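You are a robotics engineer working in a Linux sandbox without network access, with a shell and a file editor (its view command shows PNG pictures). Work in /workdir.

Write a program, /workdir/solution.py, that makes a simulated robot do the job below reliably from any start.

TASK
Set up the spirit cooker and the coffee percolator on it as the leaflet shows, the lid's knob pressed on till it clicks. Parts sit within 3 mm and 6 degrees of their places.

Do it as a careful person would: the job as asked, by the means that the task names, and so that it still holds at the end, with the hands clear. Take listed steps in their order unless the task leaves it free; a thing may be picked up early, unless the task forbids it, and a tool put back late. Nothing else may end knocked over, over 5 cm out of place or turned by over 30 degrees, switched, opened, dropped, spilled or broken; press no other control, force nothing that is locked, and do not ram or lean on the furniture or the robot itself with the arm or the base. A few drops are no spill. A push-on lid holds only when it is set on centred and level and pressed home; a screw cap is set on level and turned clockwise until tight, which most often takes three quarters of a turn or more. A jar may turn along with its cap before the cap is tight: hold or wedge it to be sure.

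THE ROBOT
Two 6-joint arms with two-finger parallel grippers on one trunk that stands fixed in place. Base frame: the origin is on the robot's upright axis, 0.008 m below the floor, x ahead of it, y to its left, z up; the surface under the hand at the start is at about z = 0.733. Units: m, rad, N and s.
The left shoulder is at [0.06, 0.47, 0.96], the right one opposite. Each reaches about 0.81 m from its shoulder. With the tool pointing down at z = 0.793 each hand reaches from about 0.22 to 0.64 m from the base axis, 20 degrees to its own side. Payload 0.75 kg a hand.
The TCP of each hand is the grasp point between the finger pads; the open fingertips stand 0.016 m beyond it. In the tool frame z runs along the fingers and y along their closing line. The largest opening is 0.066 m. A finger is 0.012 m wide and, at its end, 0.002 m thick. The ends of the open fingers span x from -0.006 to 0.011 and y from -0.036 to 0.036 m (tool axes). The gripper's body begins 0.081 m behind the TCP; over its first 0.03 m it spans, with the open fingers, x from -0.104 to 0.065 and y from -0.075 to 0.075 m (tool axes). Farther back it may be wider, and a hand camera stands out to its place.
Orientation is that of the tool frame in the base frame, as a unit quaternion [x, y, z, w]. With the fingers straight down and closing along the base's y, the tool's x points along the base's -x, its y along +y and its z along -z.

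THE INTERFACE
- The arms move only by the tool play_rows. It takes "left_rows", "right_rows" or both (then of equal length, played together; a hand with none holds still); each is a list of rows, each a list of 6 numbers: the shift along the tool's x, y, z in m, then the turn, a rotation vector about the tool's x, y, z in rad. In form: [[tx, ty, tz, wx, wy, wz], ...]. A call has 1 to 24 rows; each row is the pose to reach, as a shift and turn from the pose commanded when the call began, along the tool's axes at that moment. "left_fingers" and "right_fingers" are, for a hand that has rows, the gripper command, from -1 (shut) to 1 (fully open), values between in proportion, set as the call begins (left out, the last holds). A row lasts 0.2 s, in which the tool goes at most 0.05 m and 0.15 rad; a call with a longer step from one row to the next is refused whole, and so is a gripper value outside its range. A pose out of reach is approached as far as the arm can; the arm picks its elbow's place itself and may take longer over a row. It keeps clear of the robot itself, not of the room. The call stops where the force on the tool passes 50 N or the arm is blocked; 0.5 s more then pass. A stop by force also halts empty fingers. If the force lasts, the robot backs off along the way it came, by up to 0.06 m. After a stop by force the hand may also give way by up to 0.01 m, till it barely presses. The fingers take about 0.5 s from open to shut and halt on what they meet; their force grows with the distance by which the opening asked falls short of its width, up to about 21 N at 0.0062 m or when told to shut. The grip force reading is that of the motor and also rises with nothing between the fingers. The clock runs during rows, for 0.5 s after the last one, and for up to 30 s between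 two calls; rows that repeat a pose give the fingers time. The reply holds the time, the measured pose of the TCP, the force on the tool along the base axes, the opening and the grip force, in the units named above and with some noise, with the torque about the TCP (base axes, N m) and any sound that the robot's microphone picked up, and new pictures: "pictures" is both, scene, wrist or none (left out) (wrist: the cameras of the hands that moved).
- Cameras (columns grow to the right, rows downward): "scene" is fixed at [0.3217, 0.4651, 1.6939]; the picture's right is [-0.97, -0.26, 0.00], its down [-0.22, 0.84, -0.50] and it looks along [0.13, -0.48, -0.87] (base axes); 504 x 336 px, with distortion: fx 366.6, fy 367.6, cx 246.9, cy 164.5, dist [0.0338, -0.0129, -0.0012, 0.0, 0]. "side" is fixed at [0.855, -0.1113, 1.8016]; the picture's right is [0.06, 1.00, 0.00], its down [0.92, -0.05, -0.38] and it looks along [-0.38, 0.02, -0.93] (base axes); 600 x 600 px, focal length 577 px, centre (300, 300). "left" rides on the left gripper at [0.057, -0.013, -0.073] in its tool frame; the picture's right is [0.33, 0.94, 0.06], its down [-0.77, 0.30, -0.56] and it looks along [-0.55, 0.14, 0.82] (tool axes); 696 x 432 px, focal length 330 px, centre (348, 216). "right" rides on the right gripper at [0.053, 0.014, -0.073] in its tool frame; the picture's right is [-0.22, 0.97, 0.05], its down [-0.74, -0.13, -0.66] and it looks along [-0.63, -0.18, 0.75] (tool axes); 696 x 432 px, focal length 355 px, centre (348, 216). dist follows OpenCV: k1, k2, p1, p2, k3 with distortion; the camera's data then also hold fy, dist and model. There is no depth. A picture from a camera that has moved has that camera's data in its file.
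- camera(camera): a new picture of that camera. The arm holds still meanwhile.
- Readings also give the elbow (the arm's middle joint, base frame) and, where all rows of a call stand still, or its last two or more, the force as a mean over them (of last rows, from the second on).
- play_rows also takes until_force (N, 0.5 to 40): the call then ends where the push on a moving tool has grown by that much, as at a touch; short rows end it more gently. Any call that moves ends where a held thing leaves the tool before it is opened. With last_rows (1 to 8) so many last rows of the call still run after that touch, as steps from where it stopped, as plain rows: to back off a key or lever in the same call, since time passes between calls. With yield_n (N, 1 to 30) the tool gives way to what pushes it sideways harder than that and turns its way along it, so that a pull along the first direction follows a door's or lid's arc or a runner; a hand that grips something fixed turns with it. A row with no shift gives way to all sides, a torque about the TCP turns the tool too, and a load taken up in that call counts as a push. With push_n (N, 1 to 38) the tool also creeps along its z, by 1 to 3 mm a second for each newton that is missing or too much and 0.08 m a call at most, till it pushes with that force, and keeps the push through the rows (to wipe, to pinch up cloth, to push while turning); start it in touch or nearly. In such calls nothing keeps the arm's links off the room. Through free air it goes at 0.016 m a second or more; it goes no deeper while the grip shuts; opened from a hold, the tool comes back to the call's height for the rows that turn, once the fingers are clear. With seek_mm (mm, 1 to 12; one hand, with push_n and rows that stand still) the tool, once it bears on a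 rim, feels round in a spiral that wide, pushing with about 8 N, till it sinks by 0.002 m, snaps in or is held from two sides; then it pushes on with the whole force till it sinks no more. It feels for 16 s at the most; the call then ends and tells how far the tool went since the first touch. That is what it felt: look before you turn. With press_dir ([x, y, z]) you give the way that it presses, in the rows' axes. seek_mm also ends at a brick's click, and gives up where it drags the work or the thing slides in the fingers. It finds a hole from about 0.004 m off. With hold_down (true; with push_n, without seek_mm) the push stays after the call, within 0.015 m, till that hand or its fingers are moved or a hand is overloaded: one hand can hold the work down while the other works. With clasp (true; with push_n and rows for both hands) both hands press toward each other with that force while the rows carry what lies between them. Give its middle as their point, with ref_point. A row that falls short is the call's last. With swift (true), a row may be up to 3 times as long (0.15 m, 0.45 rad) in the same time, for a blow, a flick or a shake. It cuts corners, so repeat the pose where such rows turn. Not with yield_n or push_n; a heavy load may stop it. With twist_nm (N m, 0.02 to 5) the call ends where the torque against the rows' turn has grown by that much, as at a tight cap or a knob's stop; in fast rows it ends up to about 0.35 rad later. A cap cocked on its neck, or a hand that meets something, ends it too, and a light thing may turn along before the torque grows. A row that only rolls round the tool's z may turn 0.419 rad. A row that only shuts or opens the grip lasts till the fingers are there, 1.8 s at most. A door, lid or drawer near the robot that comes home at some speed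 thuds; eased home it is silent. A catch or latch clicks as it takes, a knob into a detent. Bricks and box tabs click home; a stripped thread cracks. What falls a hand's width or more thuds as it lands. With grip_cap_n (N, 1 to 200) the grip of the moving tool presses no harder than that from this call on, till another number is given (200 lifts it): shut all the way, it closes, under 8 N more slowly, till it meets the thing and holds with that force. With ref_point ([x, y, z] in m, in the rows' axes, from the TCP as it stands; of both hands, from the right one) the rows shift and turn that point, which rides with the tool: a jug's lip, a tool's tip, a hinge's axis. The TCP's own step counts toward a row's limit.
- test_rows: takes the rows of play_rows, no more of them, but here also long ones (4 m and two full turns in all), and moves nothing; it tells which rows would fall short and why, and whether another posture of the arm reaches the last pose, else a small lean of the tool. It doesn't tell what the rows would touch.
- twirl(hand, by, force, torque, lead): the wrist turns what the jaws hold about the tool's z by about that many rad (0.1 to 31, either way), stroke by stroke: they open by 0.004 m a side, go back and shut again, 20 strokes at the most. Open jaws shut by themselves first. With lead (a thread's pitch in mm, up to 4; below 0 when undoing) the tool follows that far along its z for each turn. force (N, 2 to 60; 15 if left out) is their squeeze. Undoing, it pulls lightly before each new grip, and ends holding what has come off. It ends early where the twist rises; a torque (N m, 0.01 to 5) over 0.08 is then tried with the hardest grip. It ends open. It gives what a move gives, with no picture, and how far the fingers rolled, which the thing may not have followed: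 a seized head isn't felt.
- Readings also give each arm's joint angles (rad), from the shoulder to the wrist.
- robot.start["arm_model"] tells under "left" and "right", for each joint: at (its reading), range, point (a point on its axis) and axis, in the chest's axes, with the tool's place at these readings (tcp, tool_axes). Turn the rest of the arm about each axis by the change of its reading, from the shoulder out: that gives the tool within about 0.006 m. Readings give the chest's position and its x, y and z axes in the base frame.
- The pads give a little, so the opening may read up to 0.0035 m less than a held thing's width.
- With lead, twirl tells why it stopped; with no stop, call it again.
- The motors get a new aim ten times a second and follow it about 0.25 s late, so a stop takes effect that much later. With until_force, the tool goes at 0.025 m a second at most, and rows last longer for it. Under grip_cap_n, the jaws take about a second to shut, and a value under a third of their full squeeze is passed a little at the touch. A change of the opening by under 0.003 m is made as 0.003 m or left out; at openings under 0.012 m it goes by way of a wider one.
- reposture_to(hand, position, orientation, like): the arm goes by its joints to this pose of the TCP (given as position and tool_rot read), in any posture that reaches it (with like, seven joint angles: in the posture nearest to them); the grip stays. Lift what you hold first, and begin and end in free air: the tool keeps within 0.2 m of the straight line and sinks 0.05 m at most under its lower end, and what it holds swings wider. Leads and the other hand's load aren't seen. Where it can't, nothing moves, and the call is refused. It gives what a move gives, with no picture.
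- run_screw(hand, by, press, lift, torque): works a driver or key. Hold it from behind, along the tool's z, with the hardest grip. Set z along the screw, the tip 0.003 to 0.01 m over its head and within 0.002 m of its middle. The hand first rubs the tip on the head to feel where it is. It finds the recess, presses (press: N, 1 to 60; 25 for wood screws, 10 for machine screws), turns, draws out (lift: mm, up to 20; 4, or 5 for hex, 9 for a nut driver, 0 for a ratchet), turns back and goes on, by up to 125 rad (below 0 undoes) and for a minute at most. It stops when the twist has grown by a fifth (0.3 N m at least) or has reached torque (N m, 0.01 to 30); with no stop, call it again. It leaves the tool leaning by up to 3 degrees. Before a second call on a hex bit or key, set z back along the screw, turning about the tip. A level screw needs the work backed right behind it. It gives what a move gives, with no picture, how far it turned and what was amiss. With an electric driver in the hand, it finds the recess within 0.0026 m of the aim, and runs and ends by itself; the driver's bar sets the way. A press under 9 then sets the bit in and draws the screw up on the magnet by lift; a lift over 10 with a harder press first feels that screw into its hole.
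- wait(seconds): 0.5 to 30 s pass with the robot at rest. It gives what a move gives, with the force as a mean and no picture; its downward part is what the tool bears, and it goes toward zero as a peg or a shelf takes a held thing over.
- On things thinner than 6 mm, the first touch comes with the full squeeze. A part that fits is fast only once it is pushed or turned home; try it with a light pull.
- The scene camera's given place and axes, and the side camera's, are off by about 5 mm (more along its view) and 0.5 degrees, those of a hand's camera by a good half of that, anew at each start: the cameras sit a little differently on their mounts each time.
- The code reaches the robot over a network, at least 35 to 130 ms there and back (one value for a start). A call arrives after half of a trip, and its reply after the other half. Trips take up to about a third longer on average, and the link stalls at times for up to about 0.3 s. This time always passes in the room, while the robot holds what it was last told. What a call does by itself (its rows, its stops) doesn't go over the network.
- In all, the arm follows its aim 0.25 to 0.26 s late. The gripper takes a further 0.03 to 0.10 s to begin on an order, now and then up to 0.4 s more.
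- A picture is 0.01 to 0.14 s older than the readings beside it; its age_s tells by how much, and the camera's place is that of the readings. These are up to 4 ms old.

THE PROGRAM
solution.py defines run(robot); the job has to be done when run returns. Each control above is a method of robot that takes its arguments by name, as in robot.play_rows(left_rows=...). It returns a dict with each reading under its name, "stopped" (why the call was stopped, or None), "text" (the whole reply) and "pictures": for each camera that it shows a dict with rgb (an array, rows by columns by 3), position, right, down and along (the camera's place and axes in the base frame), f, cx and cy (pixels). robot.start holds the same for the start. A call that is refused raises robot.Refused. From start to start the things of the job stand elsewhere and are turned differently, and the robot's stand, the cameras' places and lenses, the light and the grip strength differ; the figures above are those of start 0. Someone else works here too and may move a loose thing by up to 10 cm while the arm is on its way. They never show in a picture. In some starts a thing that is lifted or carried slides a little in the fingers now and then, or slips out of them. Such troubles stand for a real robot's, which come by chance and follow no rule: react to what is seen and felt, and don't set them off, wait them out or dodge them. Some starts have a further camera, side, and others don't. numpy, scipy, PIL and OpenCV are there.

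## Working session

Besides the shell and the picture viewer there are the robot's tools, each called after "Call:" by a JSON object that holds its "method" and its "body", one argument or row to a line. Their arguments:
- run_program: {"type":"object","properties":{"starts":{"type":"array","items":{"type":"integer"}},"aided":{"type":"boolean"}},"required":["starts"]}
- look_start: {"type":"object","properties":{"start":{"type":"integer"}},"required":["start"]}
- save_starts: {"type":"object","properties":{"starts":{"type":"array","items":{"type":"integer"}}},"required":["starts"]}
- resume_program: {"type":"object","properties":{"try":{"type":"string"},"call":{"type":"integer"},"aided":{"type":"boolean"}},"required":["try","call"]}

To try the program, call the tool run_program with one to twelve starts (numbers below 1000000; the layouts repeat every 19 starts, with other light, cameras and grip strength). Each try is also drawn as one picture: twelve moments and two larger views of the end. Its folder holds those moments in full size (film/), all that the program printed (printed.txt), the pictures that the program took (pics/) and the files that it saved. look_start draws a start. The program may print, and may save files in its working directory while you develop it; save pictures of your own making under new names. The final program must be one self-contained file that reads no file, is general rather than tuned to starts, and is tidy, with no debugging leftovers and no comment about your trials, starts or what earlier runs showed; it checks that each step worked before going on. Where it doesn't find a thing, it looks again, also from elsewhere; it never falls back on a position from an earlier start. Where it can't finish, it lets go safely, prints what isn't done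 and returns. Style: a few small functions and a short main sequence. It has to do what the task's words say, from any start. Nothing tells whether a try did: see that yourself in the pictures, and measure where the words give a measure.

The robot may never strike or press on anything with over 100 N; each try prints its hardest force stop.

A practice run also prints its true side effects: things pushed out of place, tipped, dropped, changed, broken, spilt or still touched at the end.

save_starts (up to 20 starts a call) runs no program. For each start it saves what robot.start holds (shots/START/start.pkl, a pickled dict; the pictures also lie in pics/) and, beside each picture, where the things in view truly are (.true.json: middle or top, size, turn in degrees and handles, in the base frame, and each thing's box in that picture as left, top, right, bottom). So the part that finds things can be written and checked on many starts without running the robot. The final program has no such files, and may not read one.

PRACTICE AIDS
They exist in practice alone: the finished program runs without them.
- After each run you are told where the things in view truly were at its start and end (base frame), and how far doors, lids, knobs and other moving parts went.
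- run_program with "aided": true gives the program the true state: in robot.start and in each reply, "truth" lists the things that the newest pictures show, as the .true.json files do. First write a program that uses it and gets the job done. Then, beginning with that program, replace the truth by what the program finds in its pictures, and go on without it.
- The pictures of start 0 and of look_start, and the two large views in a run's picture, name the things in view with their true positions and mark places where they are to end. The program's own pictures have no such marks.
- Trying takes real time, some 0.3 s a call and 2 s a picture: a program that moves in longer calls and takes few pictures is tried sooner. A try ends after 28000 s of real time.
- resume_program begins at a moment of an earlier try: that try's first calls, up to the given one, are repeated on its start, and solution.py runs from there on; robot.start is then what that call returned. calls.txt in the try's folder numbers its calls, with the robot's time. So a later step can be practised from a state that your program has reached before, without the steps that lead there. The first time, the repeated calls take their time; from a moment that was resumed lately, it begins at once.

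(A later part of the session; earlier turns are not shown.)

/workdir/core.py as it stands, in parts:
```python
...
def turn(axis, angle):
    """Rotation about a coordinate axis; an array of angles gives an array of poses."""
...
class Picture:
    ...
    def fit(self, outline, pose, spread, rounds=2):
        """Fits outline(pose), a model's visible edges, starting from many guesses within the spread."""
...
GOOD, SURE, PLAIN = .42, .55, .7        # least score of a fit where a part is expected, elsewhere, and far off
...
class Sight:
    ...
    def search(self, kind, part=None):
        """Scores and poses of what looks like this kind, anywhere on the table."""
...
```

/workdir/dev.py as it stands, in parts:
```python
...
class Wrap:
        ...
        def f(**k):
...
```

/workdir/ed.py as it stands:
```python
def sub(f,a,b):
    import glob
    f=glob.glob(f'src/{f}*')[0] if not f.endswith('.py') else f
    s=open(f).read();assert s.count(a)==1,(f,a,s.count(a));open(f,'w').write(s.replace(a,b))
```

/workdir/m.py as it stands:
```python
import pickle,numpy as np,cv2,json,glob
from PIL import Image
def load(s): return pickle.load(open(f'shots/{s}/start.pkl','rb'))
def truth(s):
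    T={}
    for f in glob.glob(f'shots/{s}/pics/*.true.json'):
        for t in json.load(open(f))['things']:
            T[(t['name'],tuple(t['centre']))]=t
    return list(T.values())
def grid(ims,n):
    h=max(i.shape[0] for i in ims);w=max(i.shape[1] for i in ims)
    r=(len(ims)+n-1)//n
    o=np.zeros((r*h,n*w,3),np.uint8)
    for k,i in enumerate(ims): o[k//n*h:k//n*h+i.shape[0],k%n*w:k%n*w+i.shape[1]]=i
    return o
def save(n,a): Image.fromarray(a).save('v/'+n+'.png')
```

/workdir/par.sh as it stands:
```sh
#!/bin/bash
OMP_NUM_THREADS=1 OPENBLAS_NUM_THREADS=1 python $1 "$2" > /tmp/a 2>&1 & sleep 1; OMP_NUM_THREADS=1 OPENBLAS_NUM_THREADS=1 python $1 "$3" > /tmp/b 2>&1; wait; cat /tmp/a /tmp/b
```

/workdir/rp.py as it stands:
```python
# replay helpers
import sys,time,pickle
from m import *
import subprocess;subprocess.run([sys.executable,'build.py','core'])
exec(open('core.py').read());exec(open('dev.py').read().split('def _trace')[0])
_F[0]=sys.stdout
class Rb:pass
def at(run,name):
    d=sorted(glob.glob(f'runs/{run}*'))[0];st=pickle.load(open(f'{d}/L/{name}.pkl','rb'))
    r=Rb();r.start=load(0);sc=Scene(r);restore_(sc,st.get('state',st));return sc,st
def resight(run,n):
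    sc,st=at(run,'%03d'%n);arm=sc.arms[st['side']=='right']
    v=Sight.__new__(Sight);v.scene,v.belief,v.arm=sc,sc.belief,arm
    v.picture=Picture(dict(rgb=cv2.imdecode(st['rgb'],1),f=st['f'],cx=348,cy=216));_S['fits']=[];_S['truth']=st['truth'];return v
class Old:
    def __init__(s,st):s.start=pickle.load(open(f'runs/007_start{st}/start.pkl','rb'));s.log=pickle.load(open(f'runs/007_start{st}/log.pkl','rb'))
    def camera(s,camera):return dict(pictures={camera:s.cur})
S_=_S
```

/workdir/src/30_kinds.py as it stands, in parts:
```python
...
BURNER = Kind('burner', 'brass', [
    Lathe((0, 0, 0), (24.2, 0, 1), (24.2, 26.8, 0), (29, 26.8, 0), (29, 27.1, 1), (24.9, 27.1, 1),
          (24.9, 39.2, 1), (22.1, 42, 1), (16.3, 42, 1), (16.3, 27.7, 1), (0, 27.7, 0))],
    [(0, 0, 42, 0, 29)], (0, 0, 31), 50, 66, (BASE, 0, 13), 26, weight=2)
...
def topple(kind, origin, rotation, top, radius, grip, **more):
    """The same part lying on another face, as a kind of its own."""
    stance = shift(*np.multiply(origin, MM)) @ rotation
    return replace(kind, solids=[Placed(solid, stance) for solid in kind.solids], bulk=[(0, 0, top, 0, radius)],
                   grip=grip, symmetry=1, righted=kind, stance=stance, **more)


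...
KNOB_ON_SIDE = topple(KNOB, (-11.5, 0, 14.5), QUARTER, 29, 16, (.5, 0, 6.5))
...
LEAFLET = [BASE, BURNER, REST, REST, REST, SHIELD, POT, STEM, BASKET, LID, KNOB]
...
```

View /workdir/v/a.png

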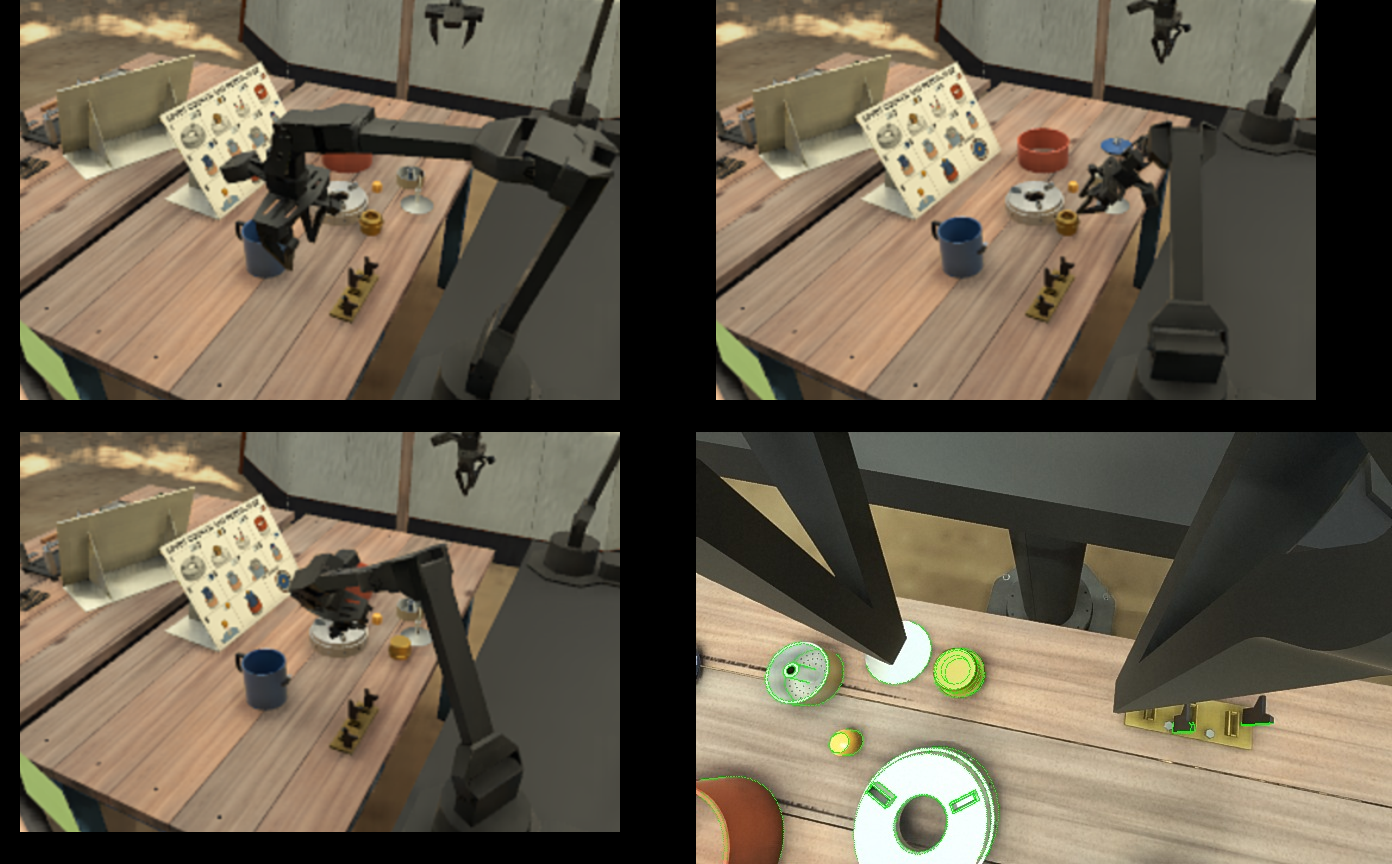

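```bash
cd /workdir && python - <<'E'
from ed import sub
sub('30',"""TOPPLED = [KNOB_ON_SIDE,""","""BURNER_ON_SIDE = topple(BURNER, (-21, 0, 23.9), turn(Y, 1.41), 57, 33, (16.5, 0, 22))
TOPPLED = [KNOB_ON_SIDE,""")
sub('30',"""           topple(BURNER, (-21, 0, 23.9), turn(Y, 1.41), 57, 33, (16.5, 0, 22)),
""","""           BURNER_ON_SIDE, topple(BURNER_ON_SIDE, (-27, 0, 25), turn(Y, np.pi - 1.41), 42, 29, (.5, 0, 25)),
""")
E
cat > tl2.py <<'E'
from rp import *
def nm(k):return str(TOPPLED.index(k)) if k in TOPPLED else 'up'
def test(run,n,i):
    v=resight(run,n);p=v.scene.parts[i];p.found=False;k0=LEAFLET[i]
    r={nm(k):round(float(max([f[0] for f in v.search(k,p if k.righted else None)],default=0)),2) for k in [k0]+[k for k in TOPPLED if k.name==k0.name]}
    print(run,n,k0.name,r,flush=True)
if sys.argv[1]=='0':
    for n in (9,10,12,13):test('024_start16',n,1)
import re
for s in range(31+int(sys.argv[1]),43,2):
    run='021_start%d'%s
    for i,tag in((1,'burner1 ok'),(10,'knob10 ok')):
        ns=[]
        for l in open(f'runs/{run}/out.txt'):
            if l.startswith('  look'):n=int(l.split()[1])
            if l.startswith('pick'):break
            if tag in l and n not in ns:ns.append(n)
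        for n in ns[-2:]:
            if n:test(run,n,i)
E
./par.sh tl2.py 0 1
```

```text
024_start16 9 burner {'up': 0.58, '2': 0.0, '3': 0.79}
024_start16 10 burner {'up': 0.0, '2': 0.0, '3': 0.74}
024_start16 12 burner {'up': 0.56, '2': 0.0, '3': 0.76}
024_start16 13 burner {'up': 0.0, '2': 0.0, '3': 0.68}
021_start31 5 burner {'up': 0.0, '2': 0.0, '3': 0.0}
021_start31 6 burner {'up': 0.0, '2': 0.0, '3': 0.0}
021_start31 2 knob {'up': 0.86, '0': 0.65, '1': 0.0}
021_start31 6 knob {'up': 0.89, '0': 0.68, '1': 0.0}
021_start33 3 burner {'up': 0.85, '2': 0.0, '3': 0.62}
021_start33 5 burner {'up': 0.0, '2': 0.0, '3': 0.0}
021_start33 3 knob {'up': 0.76, '0': 0.0, '1': 0.0}
021_start35 3 burner {'up': 0.6, '2': 0.0, '3': 0.0}
021_start35 4 burner {'up': 0.64, '2': 0.0, '3': 0.0}
021_start35 1 knob {'up': 0.8, '0': 0.0, '1': 0.68}
021_start35 2 knob {'up': 0.91, '0': 0.0, '1': 0.0}
021_start37 3 burner {'up': 0.66, '2': 0.0, '3': 0.0}
021_start37 6 burner {'up': 0.69, '2': 0.0, '3': 0.0}
021_start37 4 knob {'up': 0.77, '0': 0.0, '1': 0.0}
021_start37 6 knob {'up': 0.6, '0': 0.62, '1': 0.0}
021_start39 12 burner {'up': 0.76, '2': 0.0, '3': 0.0}
021_start39 13 burner {'up': 0.0, '2': 0.0, '3': 0.0}
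021_start39 11 knob {'up': 0.0, '0': 0.0, '1': 0.0}
021_start39 12 knob {'up': 0.0, '0': 0.0, '1': 0.0}
021_start41 2 burner {'up': 0.85, '2': 0.0, '3': 0.77}
021_start41 4 burner {'up': 0.61, '2': 0.0, '3': 0.0}
021_start41 3 knob {'up': 0.0, '0': 0.0, '1': 0.0}
021_start41 6 knob {'up': 0.86, '0': 0.67, '1': 0.0}
021_start32 1 burner {'up': 0.0, '2': 0.0, '3': 0.0}
021_start32 2 burner {'up': 0.0, '2': 0.0, '3': 0.0}
021_start32 4 knob {'up': 0.69, '0': 0.0, '1': 0.0}
021_start32 6 knob {'up': 0.0, '0': 0.0, '1': 0.0}
021_start34 4 burner {'up': 0.0, '2': 0.0, '3': 0.0}
021_start34 6 burner {'up': 0.0, '2': 0.0, '3': 0.0}
021_start34 5 knob {'up': 0.92, '0': 0.0, '1': 0.0}
021_start34 6 knob {'up': 0.87, '0': 0.0, '1': 0.0}
021_start36 3 burner {'up': 0.0, '2': 0.0, '3': 0.0}
021_start36 5 burner {'up': 0.0, '2': 0.0, '3': 0.0}
021_start36 1 knob {'up': 0.92, '0': 0.64, '1': 0.0}
021_start36 4 knob {'up': 0.85, '0': 0.0, '1': 0.0}
021_start38 6 burner {'up': 0.0, '2': 0.0, '3': 0.0}
021_start38 7 burner {'up': 0.0, '2': 0.0, '3': 0.0}
021_start38 2 knob {'up': 0.65, '0': 0.0, '1': 0.0}
021_start38 6 knob {'up': 0.0, '0': 0.63, '1': 0.0}
021_start40 4 burner {'up': 0.87, '2': 0.0, '3': 0.0}
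021_start40 6 burner {'up': 0.87, '2': 0.0, '3': 0.0}
021_start40 3 knob {'up': 0.89, '0': 0.69, '1': 0.64}
021_start42 2 burner {'up': 0.82, '2': 0.0, '3': 0.0}
021_start42 3 burner {'up': 0.0, '2': 0.0, '3': 0.0}
021_start42 2 knob {'up': 0.0, '0': 0.64, '1': 0.0}
021_start42 3 knob {'up': 0.71, '0': 0.0, '1': 0.0}
```

```bash
cd /workdir && python - <<'E'
from ed import sub
sub('70',"(fit.score > PLAIN))","(fit.score > .75))")
E
cat an5.py; python an5.py 'runs/021*'; for f in runs/021*/out.txt; do awk -v f=$f '/^trim /{t=$2} /^(assemble|survey)/{t=""} /^pick /&&t{printf "%s trims %s; ", substr(f,15,2), t}' $f; done
```

```text
# believed vs true offsets from the base axis at the start of the step after each part
from rp import *
import re
for d in sorted(sum((glob.glob(a) for a in sys.argv[1:]),[])):
    txt=open(d+'/out.txt').read();run=d[5:]+'/'
    looks={int(a):int(b) for a,b in re.findall(r'  look (\d+) \w+ call (\d+)',txt)};out=[]
    for kind,nxt in((POT,'assemble stem'),(STEM,'assemble basket'),(BASKET,'assemble lid'),(LID,'assemble knob')):
        m=re.search(nxt+r' call (\d+)',txt)
        if not m:continue
        c=int(m.group(1));st=pickle.load(open(f'{d}/L/at{c}.pkl','rb'));r=Rb();r.start=load(0);sc=Scene(r);restore_(sc,st)
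        last={}
        for n in [n for n in looks if looks[n]<=c][-12:]:
            for t in pickle.load(open(f'{d}/L/{n:03d}.pkl','rb'))['truth']:
                k=t['name'].split()[-1];p=np.array(t['centre'][:2]);a=np.radians(t['yaw'])
                last[k]=p-.0059*sc.belief.scale*np.array([np.cos(a),np.sin(a)])*(k=='pot')
        b=(apply(sc.part(kind).pose,[0,0,kind.height/2])-sc.part(BASE).pose[:3,3])[:2]*1e3
        out.append('%s b(%.1f,%.1f) t(%.1f,%.1f)'%(kind.name[:4],*b,*((last[kind.name]-last['base'])*1e3)))
    print(d[5:],' | '.join(out))
021_start31 pot b(-1.0,-1.3) t(-1.3,-1.2) | stem b(1.1,1.2) t(1.0,1.0) | bask b(-0.4,0.6) t(0.0,0.0) | lid b(0.1,-0.4) t(0.0,0.0)
021_start32 pot b(-1.2,-1.1) t(-1.1,0.7) | stem b(0.8,-0.2) t(1.0,1.0) | bask b(0.4,-1.7) t(0.0,-1.0) | lid b(-0.1,-0.2) t(0.0,1.0)
021_start33 pot b(0.6,0.2) t(0.2,2.0) | stem b(1.2,-0.7) t(0.0,2.0) | bask b(-0.0,0.0) t(-1.0,2.0) | lid b(-0.2,-0.1) t(0.0,1.0)
021_start34 pot b(-0.3,-0.7) t(-1.1,-0.0) | stem b(-0.3,0.1) t(-1.0,0.0) | bask b(-0.2,-0.9) t(0.0,-1.0) | lid b(0.1,-0.1) t(0.0,0.0)
021_start35 pot b(-0.8,-0.5) t(-1.7,-0.4) | stem b(0.7,0.1) t(1.0,0.0) | bask b(0.2,-1.0) t(0.0,-1.0) | lid b(0.4,-0.5) t(2.0,-1.0)
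021_start36 pot b(1.3,-0.2) t(0.8,0.3) | stem b(-0.1,-1.5) t(1.0,-2.0) | bask b(-0.4,0.6) t(0.0,1.0) | lid b(0.6,-0.8) t(1.0,-1.0)
021_start37 pot b(-0.1,1.8) t(-1.0,1.7) | stem b(-0.4,-0.3) t(0.0,0.0) | bask b(-0.7,-0.2) t(-1.0,0.0) | lid b(-0.3,0.0) t(0.0,1.0)
021_start38 pot b(-0.1,-0.1) t(-1.1,0.2) | stem b(1.0,-0.6) t(0.0,-1.0) | bask b(0.5,-0.7) t(0.0,-1.0) | lid b(0.6,0.4) t(-1.0,0.0)
021_start39 pot b(0.8,-0.0) t(0.8,0.7) | stem b(-0.4,-0.7) t(0.0,0.0) | bask b(-0.4,0.1) t(0.0,0.0) | lid b(0.7,0.1) t(1.0,0.0)
021_start40 
021_start41 pot b(0.1,-0.4) t(1.1,-0.0) | stem b(0.2,-0.5) t(1.0,0.0) | bask b(-0.9,-0.6) t(0.0,0.0) | lid b(-0.3,0.2) t(0.0,0.0)
021_start42 pot b(-0.5,0.3) t(-0.8,-0.3) | stem b(0.2,-0.3) t(0.0,-1.0) | bask b(-0.8,-0.2) t(-1.0,-1.0) | lid b(-0.4,0.2) t(-1.0,-1.0)
31 trims pot; 35 trims pot; 36 trims pot; 37 trims pot; 37 trims pot; 
```

```bash
cd /workdir && ls && wc -l src/* && cp -r src old/src024b && cat src/90_skills*
```

```text
an1.py
an2.py
an3.py
an4.py
an5.py
an6.py
an7.py
ba0.pkl
ba0.py
build.py
core.py
dev.py
e1.py
e2.py
e3.py
ed.py
lg.sh
lib0.py
m.py
old
ov.py
par.sh
pics
rp.py
runs
seg.sh
shots
shp.py
solution.py
src
start0
t.py
t10.py
t2.py
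t5.py
t7.py
t8.py
t9.py
tb.py
tb2.py
tbody.py
tc.py
tfar.py
tl.py
tl2.py
tplan.py
tpush.py
tu.py
v
vis0.py
x_body.py
x_drop.py
x_mot.py
x_sat.py
x_servo.py
x_survey.py
x_top.py
   84 src/10_geometry.py
   92 src/20_solids.py
   82 src/30_kinds.py
  104 src/40_belief.py
  102 src/50_picture.py
  162 src/60_arm.py
  268 src/70_scene.py
  285 src/80_plan.py
  430 src/90_skills.py
 1609 total
# ---------------------------------------------------------------- skills

SURVEY = [(.42, .12), (.42, -.16), (.42, -.45), (.36, .3), (.58, .22), (.6, -.5), (.6, -.2), (.3, -.3),
          (.3, .05), (.55, .02), (.45, -.62), (.5, .45), (.3, -.08), (.7, -.35)]
MIDDLE = .36, 0     # both hands reach it
PROBES = np.array([(0, 0), (0, 0), (1, 0), (-1, 0), (0, 1), (0, -1)]) * 1.2 * MM
CENTRED = POT, STEM, BASKET, LID        # these have play in their seats
TOUCH, HARD = 5.5, 16       # N; upward force readings that the joints' friction does not explain


def survey(scene):
    """Looks over the table, first where a lost part was last, until every part is seen from two sides."""
    spots = [part.known for part in scene.parts if not part.found and part.last_place() is not None] * 3 + SURVEY * 2
    for count in range(40):
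        doubtful = [part for part in scene.parts if part.found and not (part.confirmed and part.heading_clear())]
        missing = [part.kind for part in scene.parts if not part.found]
        if not doubtful and not missing:
            return
        fellows = [part for part in scene.parts if part.found and part.kind in missing and not part.seated]
        side = np.array([np.cos(2.4 * count), np.sin(2.4 * count), 0])
        if (near := doubtful or fellows) and (count % 3 or not missing) and (count > 2 or scene.rack):
            part = near[count % len(near)]
            (x, y), distance = part.pose[:2, 3], .22 + 2 * part.kind.radius
            face = part.pose[:3, 1] * (part.kind is REST)

            def dislike(ray):
                return 8 * ((ray[:, 2] + .8) ** 2 - norm(ray - part.ray, axis=1).clip(0, .6)
                            - abs(ray @ face).clip(0, .45)) + ray @ side
        else:
            (x, y), distance = spots[0], .38
            spots = spots[1:] + spots[:1]

            def dislike(ray):
                return 12 * ray[:, 2] + ray @ side * min(5, 1 + count / 2)
        arm = min(scene.arms, key=lambda arm: (bool(arm.load), -arm.sign * y))
        park(scene, scene.other(arm))
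        view(scene, arm, apply(scene.table.pose, [x, y, .02]), distance, dislike)
    raise Trouble(f"cannot make out: {', '.join(kind.name for kind in missing + [part.kind for part in doubtful])}")


def align(arm, goal, point, tolerance):
    """Corrects the tool until a point of it is right over where it is at the goal."""
    arm.strain = np.zeros(6)
    for _ in range(8):
        error = apply(goal, point) - apply(arm.tool.pose, point)
        if norm(error[:2]) < tolerance and abs(error[2]) < 3 * MM and norm(to_vector(inv(goal) @ arm.tool.pose)[3:]) < .025:
            return
        arm.steer(shift(z=np.clip(-error[2], -2 * MM, 2 * MM)) @ goal, point)
        if arm.force[2] > HARD:
            return arm.relax()


def lower(arm, goal, point):
    """Straight down to the goal in short steps; returns how far above it the tool is held up."""
    def gap():
        return (apply(arm.tool.pose, point) - apply(goal, point))[2]

    asked, lowest, arm.strain = 0, gap(), np.zeros(6)
    while gap() > MM:
        if asked > (4 if gap() < 3 * MM else 10 if arm.force[2] > TOUCH else 30) * MM or arm.force[2] > HARD:
            arm.relax()
            break
        step = min(gap(), np.clip(gap() / 4, 3.5 * MM, 6 * MM))
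        arm.steer(shift(z=gap() - step) @ goal, point)
        asked += step
        if gap() < lowest - 1.2 * MM:
            asked, lowest, arm.strain = 0, gap(), np.zeros(6)
    return gap()


def climb(arm, height):
    """Straight up in short steps, so that nothing is brushed."""
    start, arm.strain = arm.tool.pose, np.zeros(6)
    for _ in range(int(height / .003) + 7):
        risen = (arm.tool.pose - start)[2, 3]
        if risen > height:
            return
        arm.steer(shift(z=risen + 5 * MM) @ start, arm.load.local[:3, 3] if arm.load else PAD)
    arm.relax()


def sight(scene, arm, part):
    """Looks at a part until it is still; it has to be there, and about where it was."""
    first = part.pose
    for _ in range(4):
        last = part.pose
        scene.look(arm)
        if not part.root.found or norm(to_vector(inv(first) @ part.pose) * [1, 1, 1, 0, 0, .1]) > .025:
            raise Trouble(f'the {part.kind.name} is not where it was')
        if norm((part.pose - last)[:2, 3]) < 3 * MM:
            return


def pick(scene, arm, part, grip):
    """Comes down on a part, looking at it on the way, and shuts the fingers on it."""
    kind = part.kind
    over = shift(z=scene.top(part) - apply(part.pose, np.multiply(kind.grip, MM))[2] + .01)
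    park(scene, scene.other(arm))
    if kind is REST:
        view(scene, arm, apply(part.pose, [0, 0, .025]), .17, lambda ray: -5 * abs(ray @ part.pose[:3, 1]).clip(0, .6))
    travel(scene, arm, over @ part.pose @ grip @ shift(z=-.045), OPEN)
    sight(scene, arm, part)
    arm.line(over @ part.pose @ grip @ shift(z=-.005), opening=kind.opening * MM)
    align(arm, over @ part.pose @ grip, PAD, 3 * MM)
    sight(scene, arm, part)
    align(arm, over @ part.pose @ grip, PAD, 1.5 * MM)
    if lower(arm, part.pose @ grip, PAD) > 4 * MM:
        raise Trouble(f'the fingers do not get down to the {kind.name}')
    align(arm, part.pose @ grip, PAD, 1.2 * MM)
    arm.set_fingers(0)
    if not arm.holds(kind):
        raise Trouble(f'the {kind.name} is not between the fingers')
    scene.take(arm, part, grip)


def lift(arm, height):
    """A shoulder at its limit gets the load up once it has drawn it nearer."""
    goal = shift(z=height) @ arm.tool.pose
    inward = unit((arm.shoulder - goal[:3, 3]) * [1, 1, 0])
    for nearer in 0, 0, .01, .02, .04, .06, .08:
        arm.strain = np.zeros(6)
        arm.line(shift(*nearer * inward) @ goal, .008)
        if (goal - arm.tool.pose)[2, 3] < .018:
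            return
        if nearer:
            arm.relax()
    raise Trouble(f'the {arm.load.kind.name} does not come up')


def let_go(scene, arm, bearer):
    opening = arm.load.kind.opening * MM
    scene.leave(arm, bearer)
    arm.set_fingers(opening)
    climb(arm, .008)
    arm.rise(.03)
    scene.look(arm)


def watch(scene, arm, part):
    """Looks at a part in the other hand from the side."""
    view(scene, arm, part.pose[:3, 3], .24,
         lambda ray: 6 * (ray[:, 2] + .6) ** 2 - 3 * abs(ray @ part.pose[:3, 1]) * (part.kind is REST))


def centre(scene, arm, seat):
    """Brings a part that has play in its seat just down, on the base's axis; tells whether it got down."""
    point, arm.strain = arm.load.local[:3, 3], np.zeros(6)
    goal = shift(*-scene.off_axis(seat)) @ seat @ inv(arm.load.local)
    for count in range(16):
        *aside, gap = apply(arm.tool.pose, point) - apply(goal, point)
        near = norm(aside) < (.7 + .04 * count + .6 * (gap < MM)) * MM      # once down, it would drag its bearer along
        if (near and gap < 3 * MM) or arm.force[2] > HARD:
            break
        arm.steer(shift(z=gap - 2.5 * MM if near else np.clip(gap, 2.5 * MM, 6 * MM)) @ goal, point)
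    if arm.force[2] > HARD:
        arm.relax()
    return gap < 3.5 * MM


def place(scene, arm, part, bearer, goal):
    """Lowers the held part onto its bearer; the other hand's camera watches."""
    kind, other, loose = part.kind, scene.other(arm), bearer is scene.table
    depth = 0 if loose else kind.depth * MM * scene.belief.scale
    seat, mark = inv(bearer.pose) @ goal, part if loose else bearer
    clear = 0 if loose else scene.top(bearer.root) - (bearer.pose @ seat)[2, 3]

    def aim(height, x=0, y=0):
        return shift(x, y, height) @ bearer.pose @ seat @ inv(part.local), part.local[:3, 3]

    park(scene, other)
    travel(scene, arm, aim(max(clear + .02, depth + .035))[0])
    sight(scene, arm, mark)
    if clear > depth + .02:
        align(arm, *aim(clear + .012), 3 * MM)
        arm.line(aim(depth + .018)[0])
    for attempt, probe in enumerate(PROBES[:2] if loose else PROBES):
        if not loose or kind.righted:
            align(arm, *aim(depth + .012), 2 * MM)
            if attempt:
                scene.look(other)
            else:
                watch(scene, other, part)
            sight(scene, arm, mark)
            if part.misses > 1 and not loose:
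                raise Trouble(f'the {kind.name} is not seen between the fingers')
        align(arm, *aim(depth + .005, *probe), 2 * MM if loose else .8 * MM)
        if loose or kind not in CENTRED:
            if lower(arm, *aim(.7 * MM, *probe)) < 2.8 * MM:
                return
        elif lower(arm, *aim(5 * MM, *probe)) < 2 * MM and centre(scene, arm, bearer.pose @ seat):
            return
        climb(arm, (aim(depth + .01)[0] - arm.tool.pose)[2, 3])
        scene.look(arm)
    raise Trouble(f'the {kind.name} does not go into its seat')


def carry(scene, part, bearer, places):
    """Brings a part to the best of places(scene, part) on its bearer."""
    if not scene.holder(part):
        arm, grip, _ = choose_transfer(scene, part, *places(scene, part))
        sunk = part.sunk
        pick(scene, arm, part, grip)
        if sunk:
            climb(arm, sunk)
        lift(arm, .03)
    arm, _, goal = choose_transfer(scene, part, *places(scene, part))
    place(scene, arm, part, bearer, goal)
    let_go(scene, arm, bearer)


def set_aside(scene, part, near=None):
    carry(scene, part, scene.table, partial(side_spots, near=near))


def move_base(scene, base):
    """Clears a lane and slides the base to where both hands can work on it."""
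    if not scene.rack:
        scene.note_table()
    scene.station = choose_station(scene)
    for part in in_the_way(scene):
        set_aside(scene, part)
    arm, grip, goal = choose_transfer(scene, base, *destinations(scene, base))
    pick(scene, arm, base, grip)
    try:
        way = glide(base.pose, goal, np.linspace(0, 1, 22))
        arm.follow([arm.solve(shift(z=.006) @ pose @ inv(base.local)) for pose in way])
        lower(arm, goal @ inv(base.local), PAD)
    finally:
        let_go(scene, arm, scene.table)
    base.seated = True


def nearest_seat(scene, part):
    return min(seats(scene, part), key=lambda seat: norm(seat - part.pose))


def seat_error(scene, part):
    """Shift of the part's middle, and its turn, from its seat."""
    middle = shift(z=part.kind.height / 2)
    return to_vector(inv(nearest_seat(scene, part) @ middle) @ part.pose @ middle)


def sits(scene, part, tolerance):
    """Whether a part is in its seat. One that is about level and down lies flat, which tells its place better."""
    error = seat_error(scene, part)
    if part.misses > 1 or abs(error[2]) > 1.2 * tolerance or norm(error[3:5]) > 27 * tolerance:
        return False
    flat = [2, 4] if part.kind is REST else [2, 3, 4]
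    noise = np.diag([.5 * MM] + [.2 * MM / part.kind.radius] * (len(flat) - 1)) ** 2
    scene.belief.update(np.eye(len(scene.belief.cov))[part.index][flat], -error[flat], noise)
    error = seat_error(scene, part)
    return norm(error[:2]) < tolerance and (abs(error[5]) < 32 * tolerance or not part.kind.symmetry)


def inspect(scene, part):
    """Looks at a part afresh with each hand."""
    for arm in scene.arms:
        park(scene, scene.other(arm))
        outward = unit((part.pose - part.root.pose)[:3, 3] * [1, 1, 0]) * (part.kind is REST)
        view(scene, arm, apply(part.pose, [0, 0, part.kind.height / 2]), .18 + part.kind.radius,
             lambda ray: 6 * (ray[:, 2] + .8) ** 2 - 3 * norm(ray - part.ray, axis=1) + 8 * (ray @ outward).clip(0))


def check(scene, part, tolerance):
    part.seated = True
    if not sits(scene, part, tolerance):
        inspect(scene, part)
        if part.root.found and not sits(scene, part, tolerance):
            part.seated, part.found = False, part.misses < 2
            raise Trouble(f'the {part.kind.name} does not sit right')


def review(scene, part):
    """Checks a part that was just let go, with the camera that watched."""
    scene.look(max(scene.arms, key=lambda arm: norm((arm.tool.pose - part.pose)[:2, 3])))
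    check(scene, part, 2.7 * MM)


def trim(scene, part, tolerance):
    """Lifts a part a little and sets it down again while it stands off the base's axis."""
    for _ in range(2):
        if norm(scene.off_axis(part.pose)) < tolerance:
            return
        bearer, seat = part.parent, part.local
        arm, grip, _ = choose_transfer(scene, part, part.pose[None], 0)
        pick(scene, arm, part, grip)
        climb(arm, 3 * MM)
        watch(scene, scene.other(arm), part)
        sight(scene, arm, bearer)
        centre(scene, arm, bearer.pose @ seat)
        let_go(scene, arm, bearer)
        review(scene, part)


def assemble(scene, part):
    """Brings a part to its seat and checks that it sits there."""
    carry(scene, part, scene.part(part.kind.seat[0]), destinations)
    review(scene, part)
    if part.kind in (POT, STEM):
        trim(scene, scene.part(POT), 1.8 * MM)
    if part.kind in (BASKET, LID):
        trim(scene, part, 2.1 * MM)


def press(scene, arm, knob, push):
    """Bears on the knob, harder and harder until it has clicked, and eases the percolator onto the base's axis."""
    align(arm, shift(z=.008) @ knob.pose @ push, TIP, MM)
    lower(arm, knob.pose @ push, TIP)
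    aside = np.mean([scene.off_axis(scene.part(kind).pose) for kind in (POT, BASKET, LID)], 0)
    goal, arm.strain = shift(*-aside) @ arm.tool.pose, np.zeros(6)
    for _ in range(70):
        *aside, height = apply(arm.tool.pose, TIP) - apply(goal, TIP)
        enough = scene.clicked() and arm.force[2] > 9
        if (enough and norm(aside) < .6 * MM) or arm.force[2] > 41 or norm(arm.force) > 46 or height < -.015:
            break
        arm.steer(shift(z=height - 3.5 * MM * (not enough)) @ goal, TIP)
    arm.relax()
    climb(arm, .004)


def press_knob(scene, knob):
    """Presses the knob on with the shut fingertips."""
    pushes = shift(z=KNOB.height * scene.belief.scale) @ (spins(24)[:, None] @ LEANS).reshape(-1, 4, 4) @ shift(*-TIP)
    costs = np.array([effort(scene, arm, knob.pose @ pushes, 0, .04, knob) for arm in scene.arms]) + 5 * tilt(pushes @ DOWN)
    arm, push = scene.arms[costs.min(1).argmin()], pushes[costs.min(0).argmin()]
    for _ in range(3):
        park(scene, scene.other(arm))
        travel(scene, arm, shift(z=.03) @ knob.pose @ push, OPEN)
        sight(scene, arm, knob)
        align(arm, shift(z=.012) @ knob.pose @ push, TIP, 2 * MM)
        sight(scene, arm, knob)
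        arm.set_fingers(0)
        press(scene, arm, knob, push)
        arm.rise(.04)
        inspect(scene, scene.part(POT))
        if not scene.clicked():
            raise Trouble('the knob has not clicked')
        if all(norm(scene.off_axis(scene.part(kind).pose)) < 2.3 * MM for kind in CENTRED):
            return


def note_drop(scene, arm):
    """A part has left the fingers. It is looked for in its seat if it was over that, else on the table."""
    part = arm.load
    bearer, seat = scene.part(part.kind.seat[0]), nearest_seat(scene, part)
    part.found = part.seated = bearer.seated and norm((seat - part.pose)[:2, 3]) < .02
    scene.leave(arm, bearer if part.seated else scene.table)
    if part.seated:
        part.local = inv(bearer.pose) @ seat


def back_off(scene):
    """Takes the hands out of the way after a trouble."""
    for arm in scene.arms:
        arm.mishaps.append(arm.tool.pose)
        if arm.load and not arm.holds(arm.load.kind):
            note_drop(scene, arm)
        if not arm.load and arm.width < .06:
            arm.set_fingers(arm.width + .012)
        climb(arm, min(.03 + (arm.load.kind.depth * MM if arm.load else 0), .98 - arm.tool.pose[2, 3]))


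def bring_nearer(scene, part):
    """Sets a part down between the arms for another grip, or else has the base moved anew."""
    if scene.holder(part) or (part.kind is not REST and norm(part.pose[:2, 3] - MIDDLE) > .15):
        set_aside(scene, part, MIDDLE)
    else:
        scene.part(BASE).seated = False


def advance(scene, troubles):
    """Checks what has been built and takes the next step; tells whether there was one."""
    survey(scene)
    base, *others = scene.parts
    for part in others:
        if part.seated and part.root is base:
            check(scene, part, 3.6 * MM)
    todo = [part for part in scene.parts if not part.seated]
    held = next(filter(scene.holder, todo), None)
    early = [part for part in others if todo and part.step > todo[0].step
             and part.root is base and not (part.kind is KNOB and part.seated and scene.clicked())]
    misplaced = [part for part in todo if part.kind.righted] + early
    if held and (held.step > todo[0].step or misplaced or troubles > 1):
        set_aside(scene, held)
    elif misplaced:
        set_aside(scene, misplaced[-1])
    elif base in todo:
        move_base(scene, base)
    elif todo:
        try:
            assemble(scene, held or todo[0])
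        except OutOfReach:
            bring_nearer(scene, held or todo[0])
            raise
    elif not scene.clicked():
        press_knob(scene, scene.part(KNOB))
    else:
        return False
    return True


def finish(scene):
    """Puts down what is held, takes the hands away and tells what is not done."""
    for arm in scene.arms:
        with suppress(Trouble):
            if arm.load:
                set_aside(scene, arm.load)
        with suppress(Trouble):
            park(scene, arm)
    for part in scene.parts[1:]:
        if not part.seated:
            print(f'Not done: the {part.kind.name} is not in its place.')
    if not scene.clicked():
        print('Not done: the knob is not pressed on.')


def run(robot):
    scene, troubles, record = Scene(robot), 0, 0
    while troubles < 7:
        try:
            if not advance(scene, troubles):
                break
            if (count := sum(part.seated for part in scene.parts)) > record:
                troubles, record = 0, count
        except Trouble as trouble:
            print(trouble)
            troubles += 1
            with suppress(Trouble):
                back_off(scene)
    finish(scene)
```

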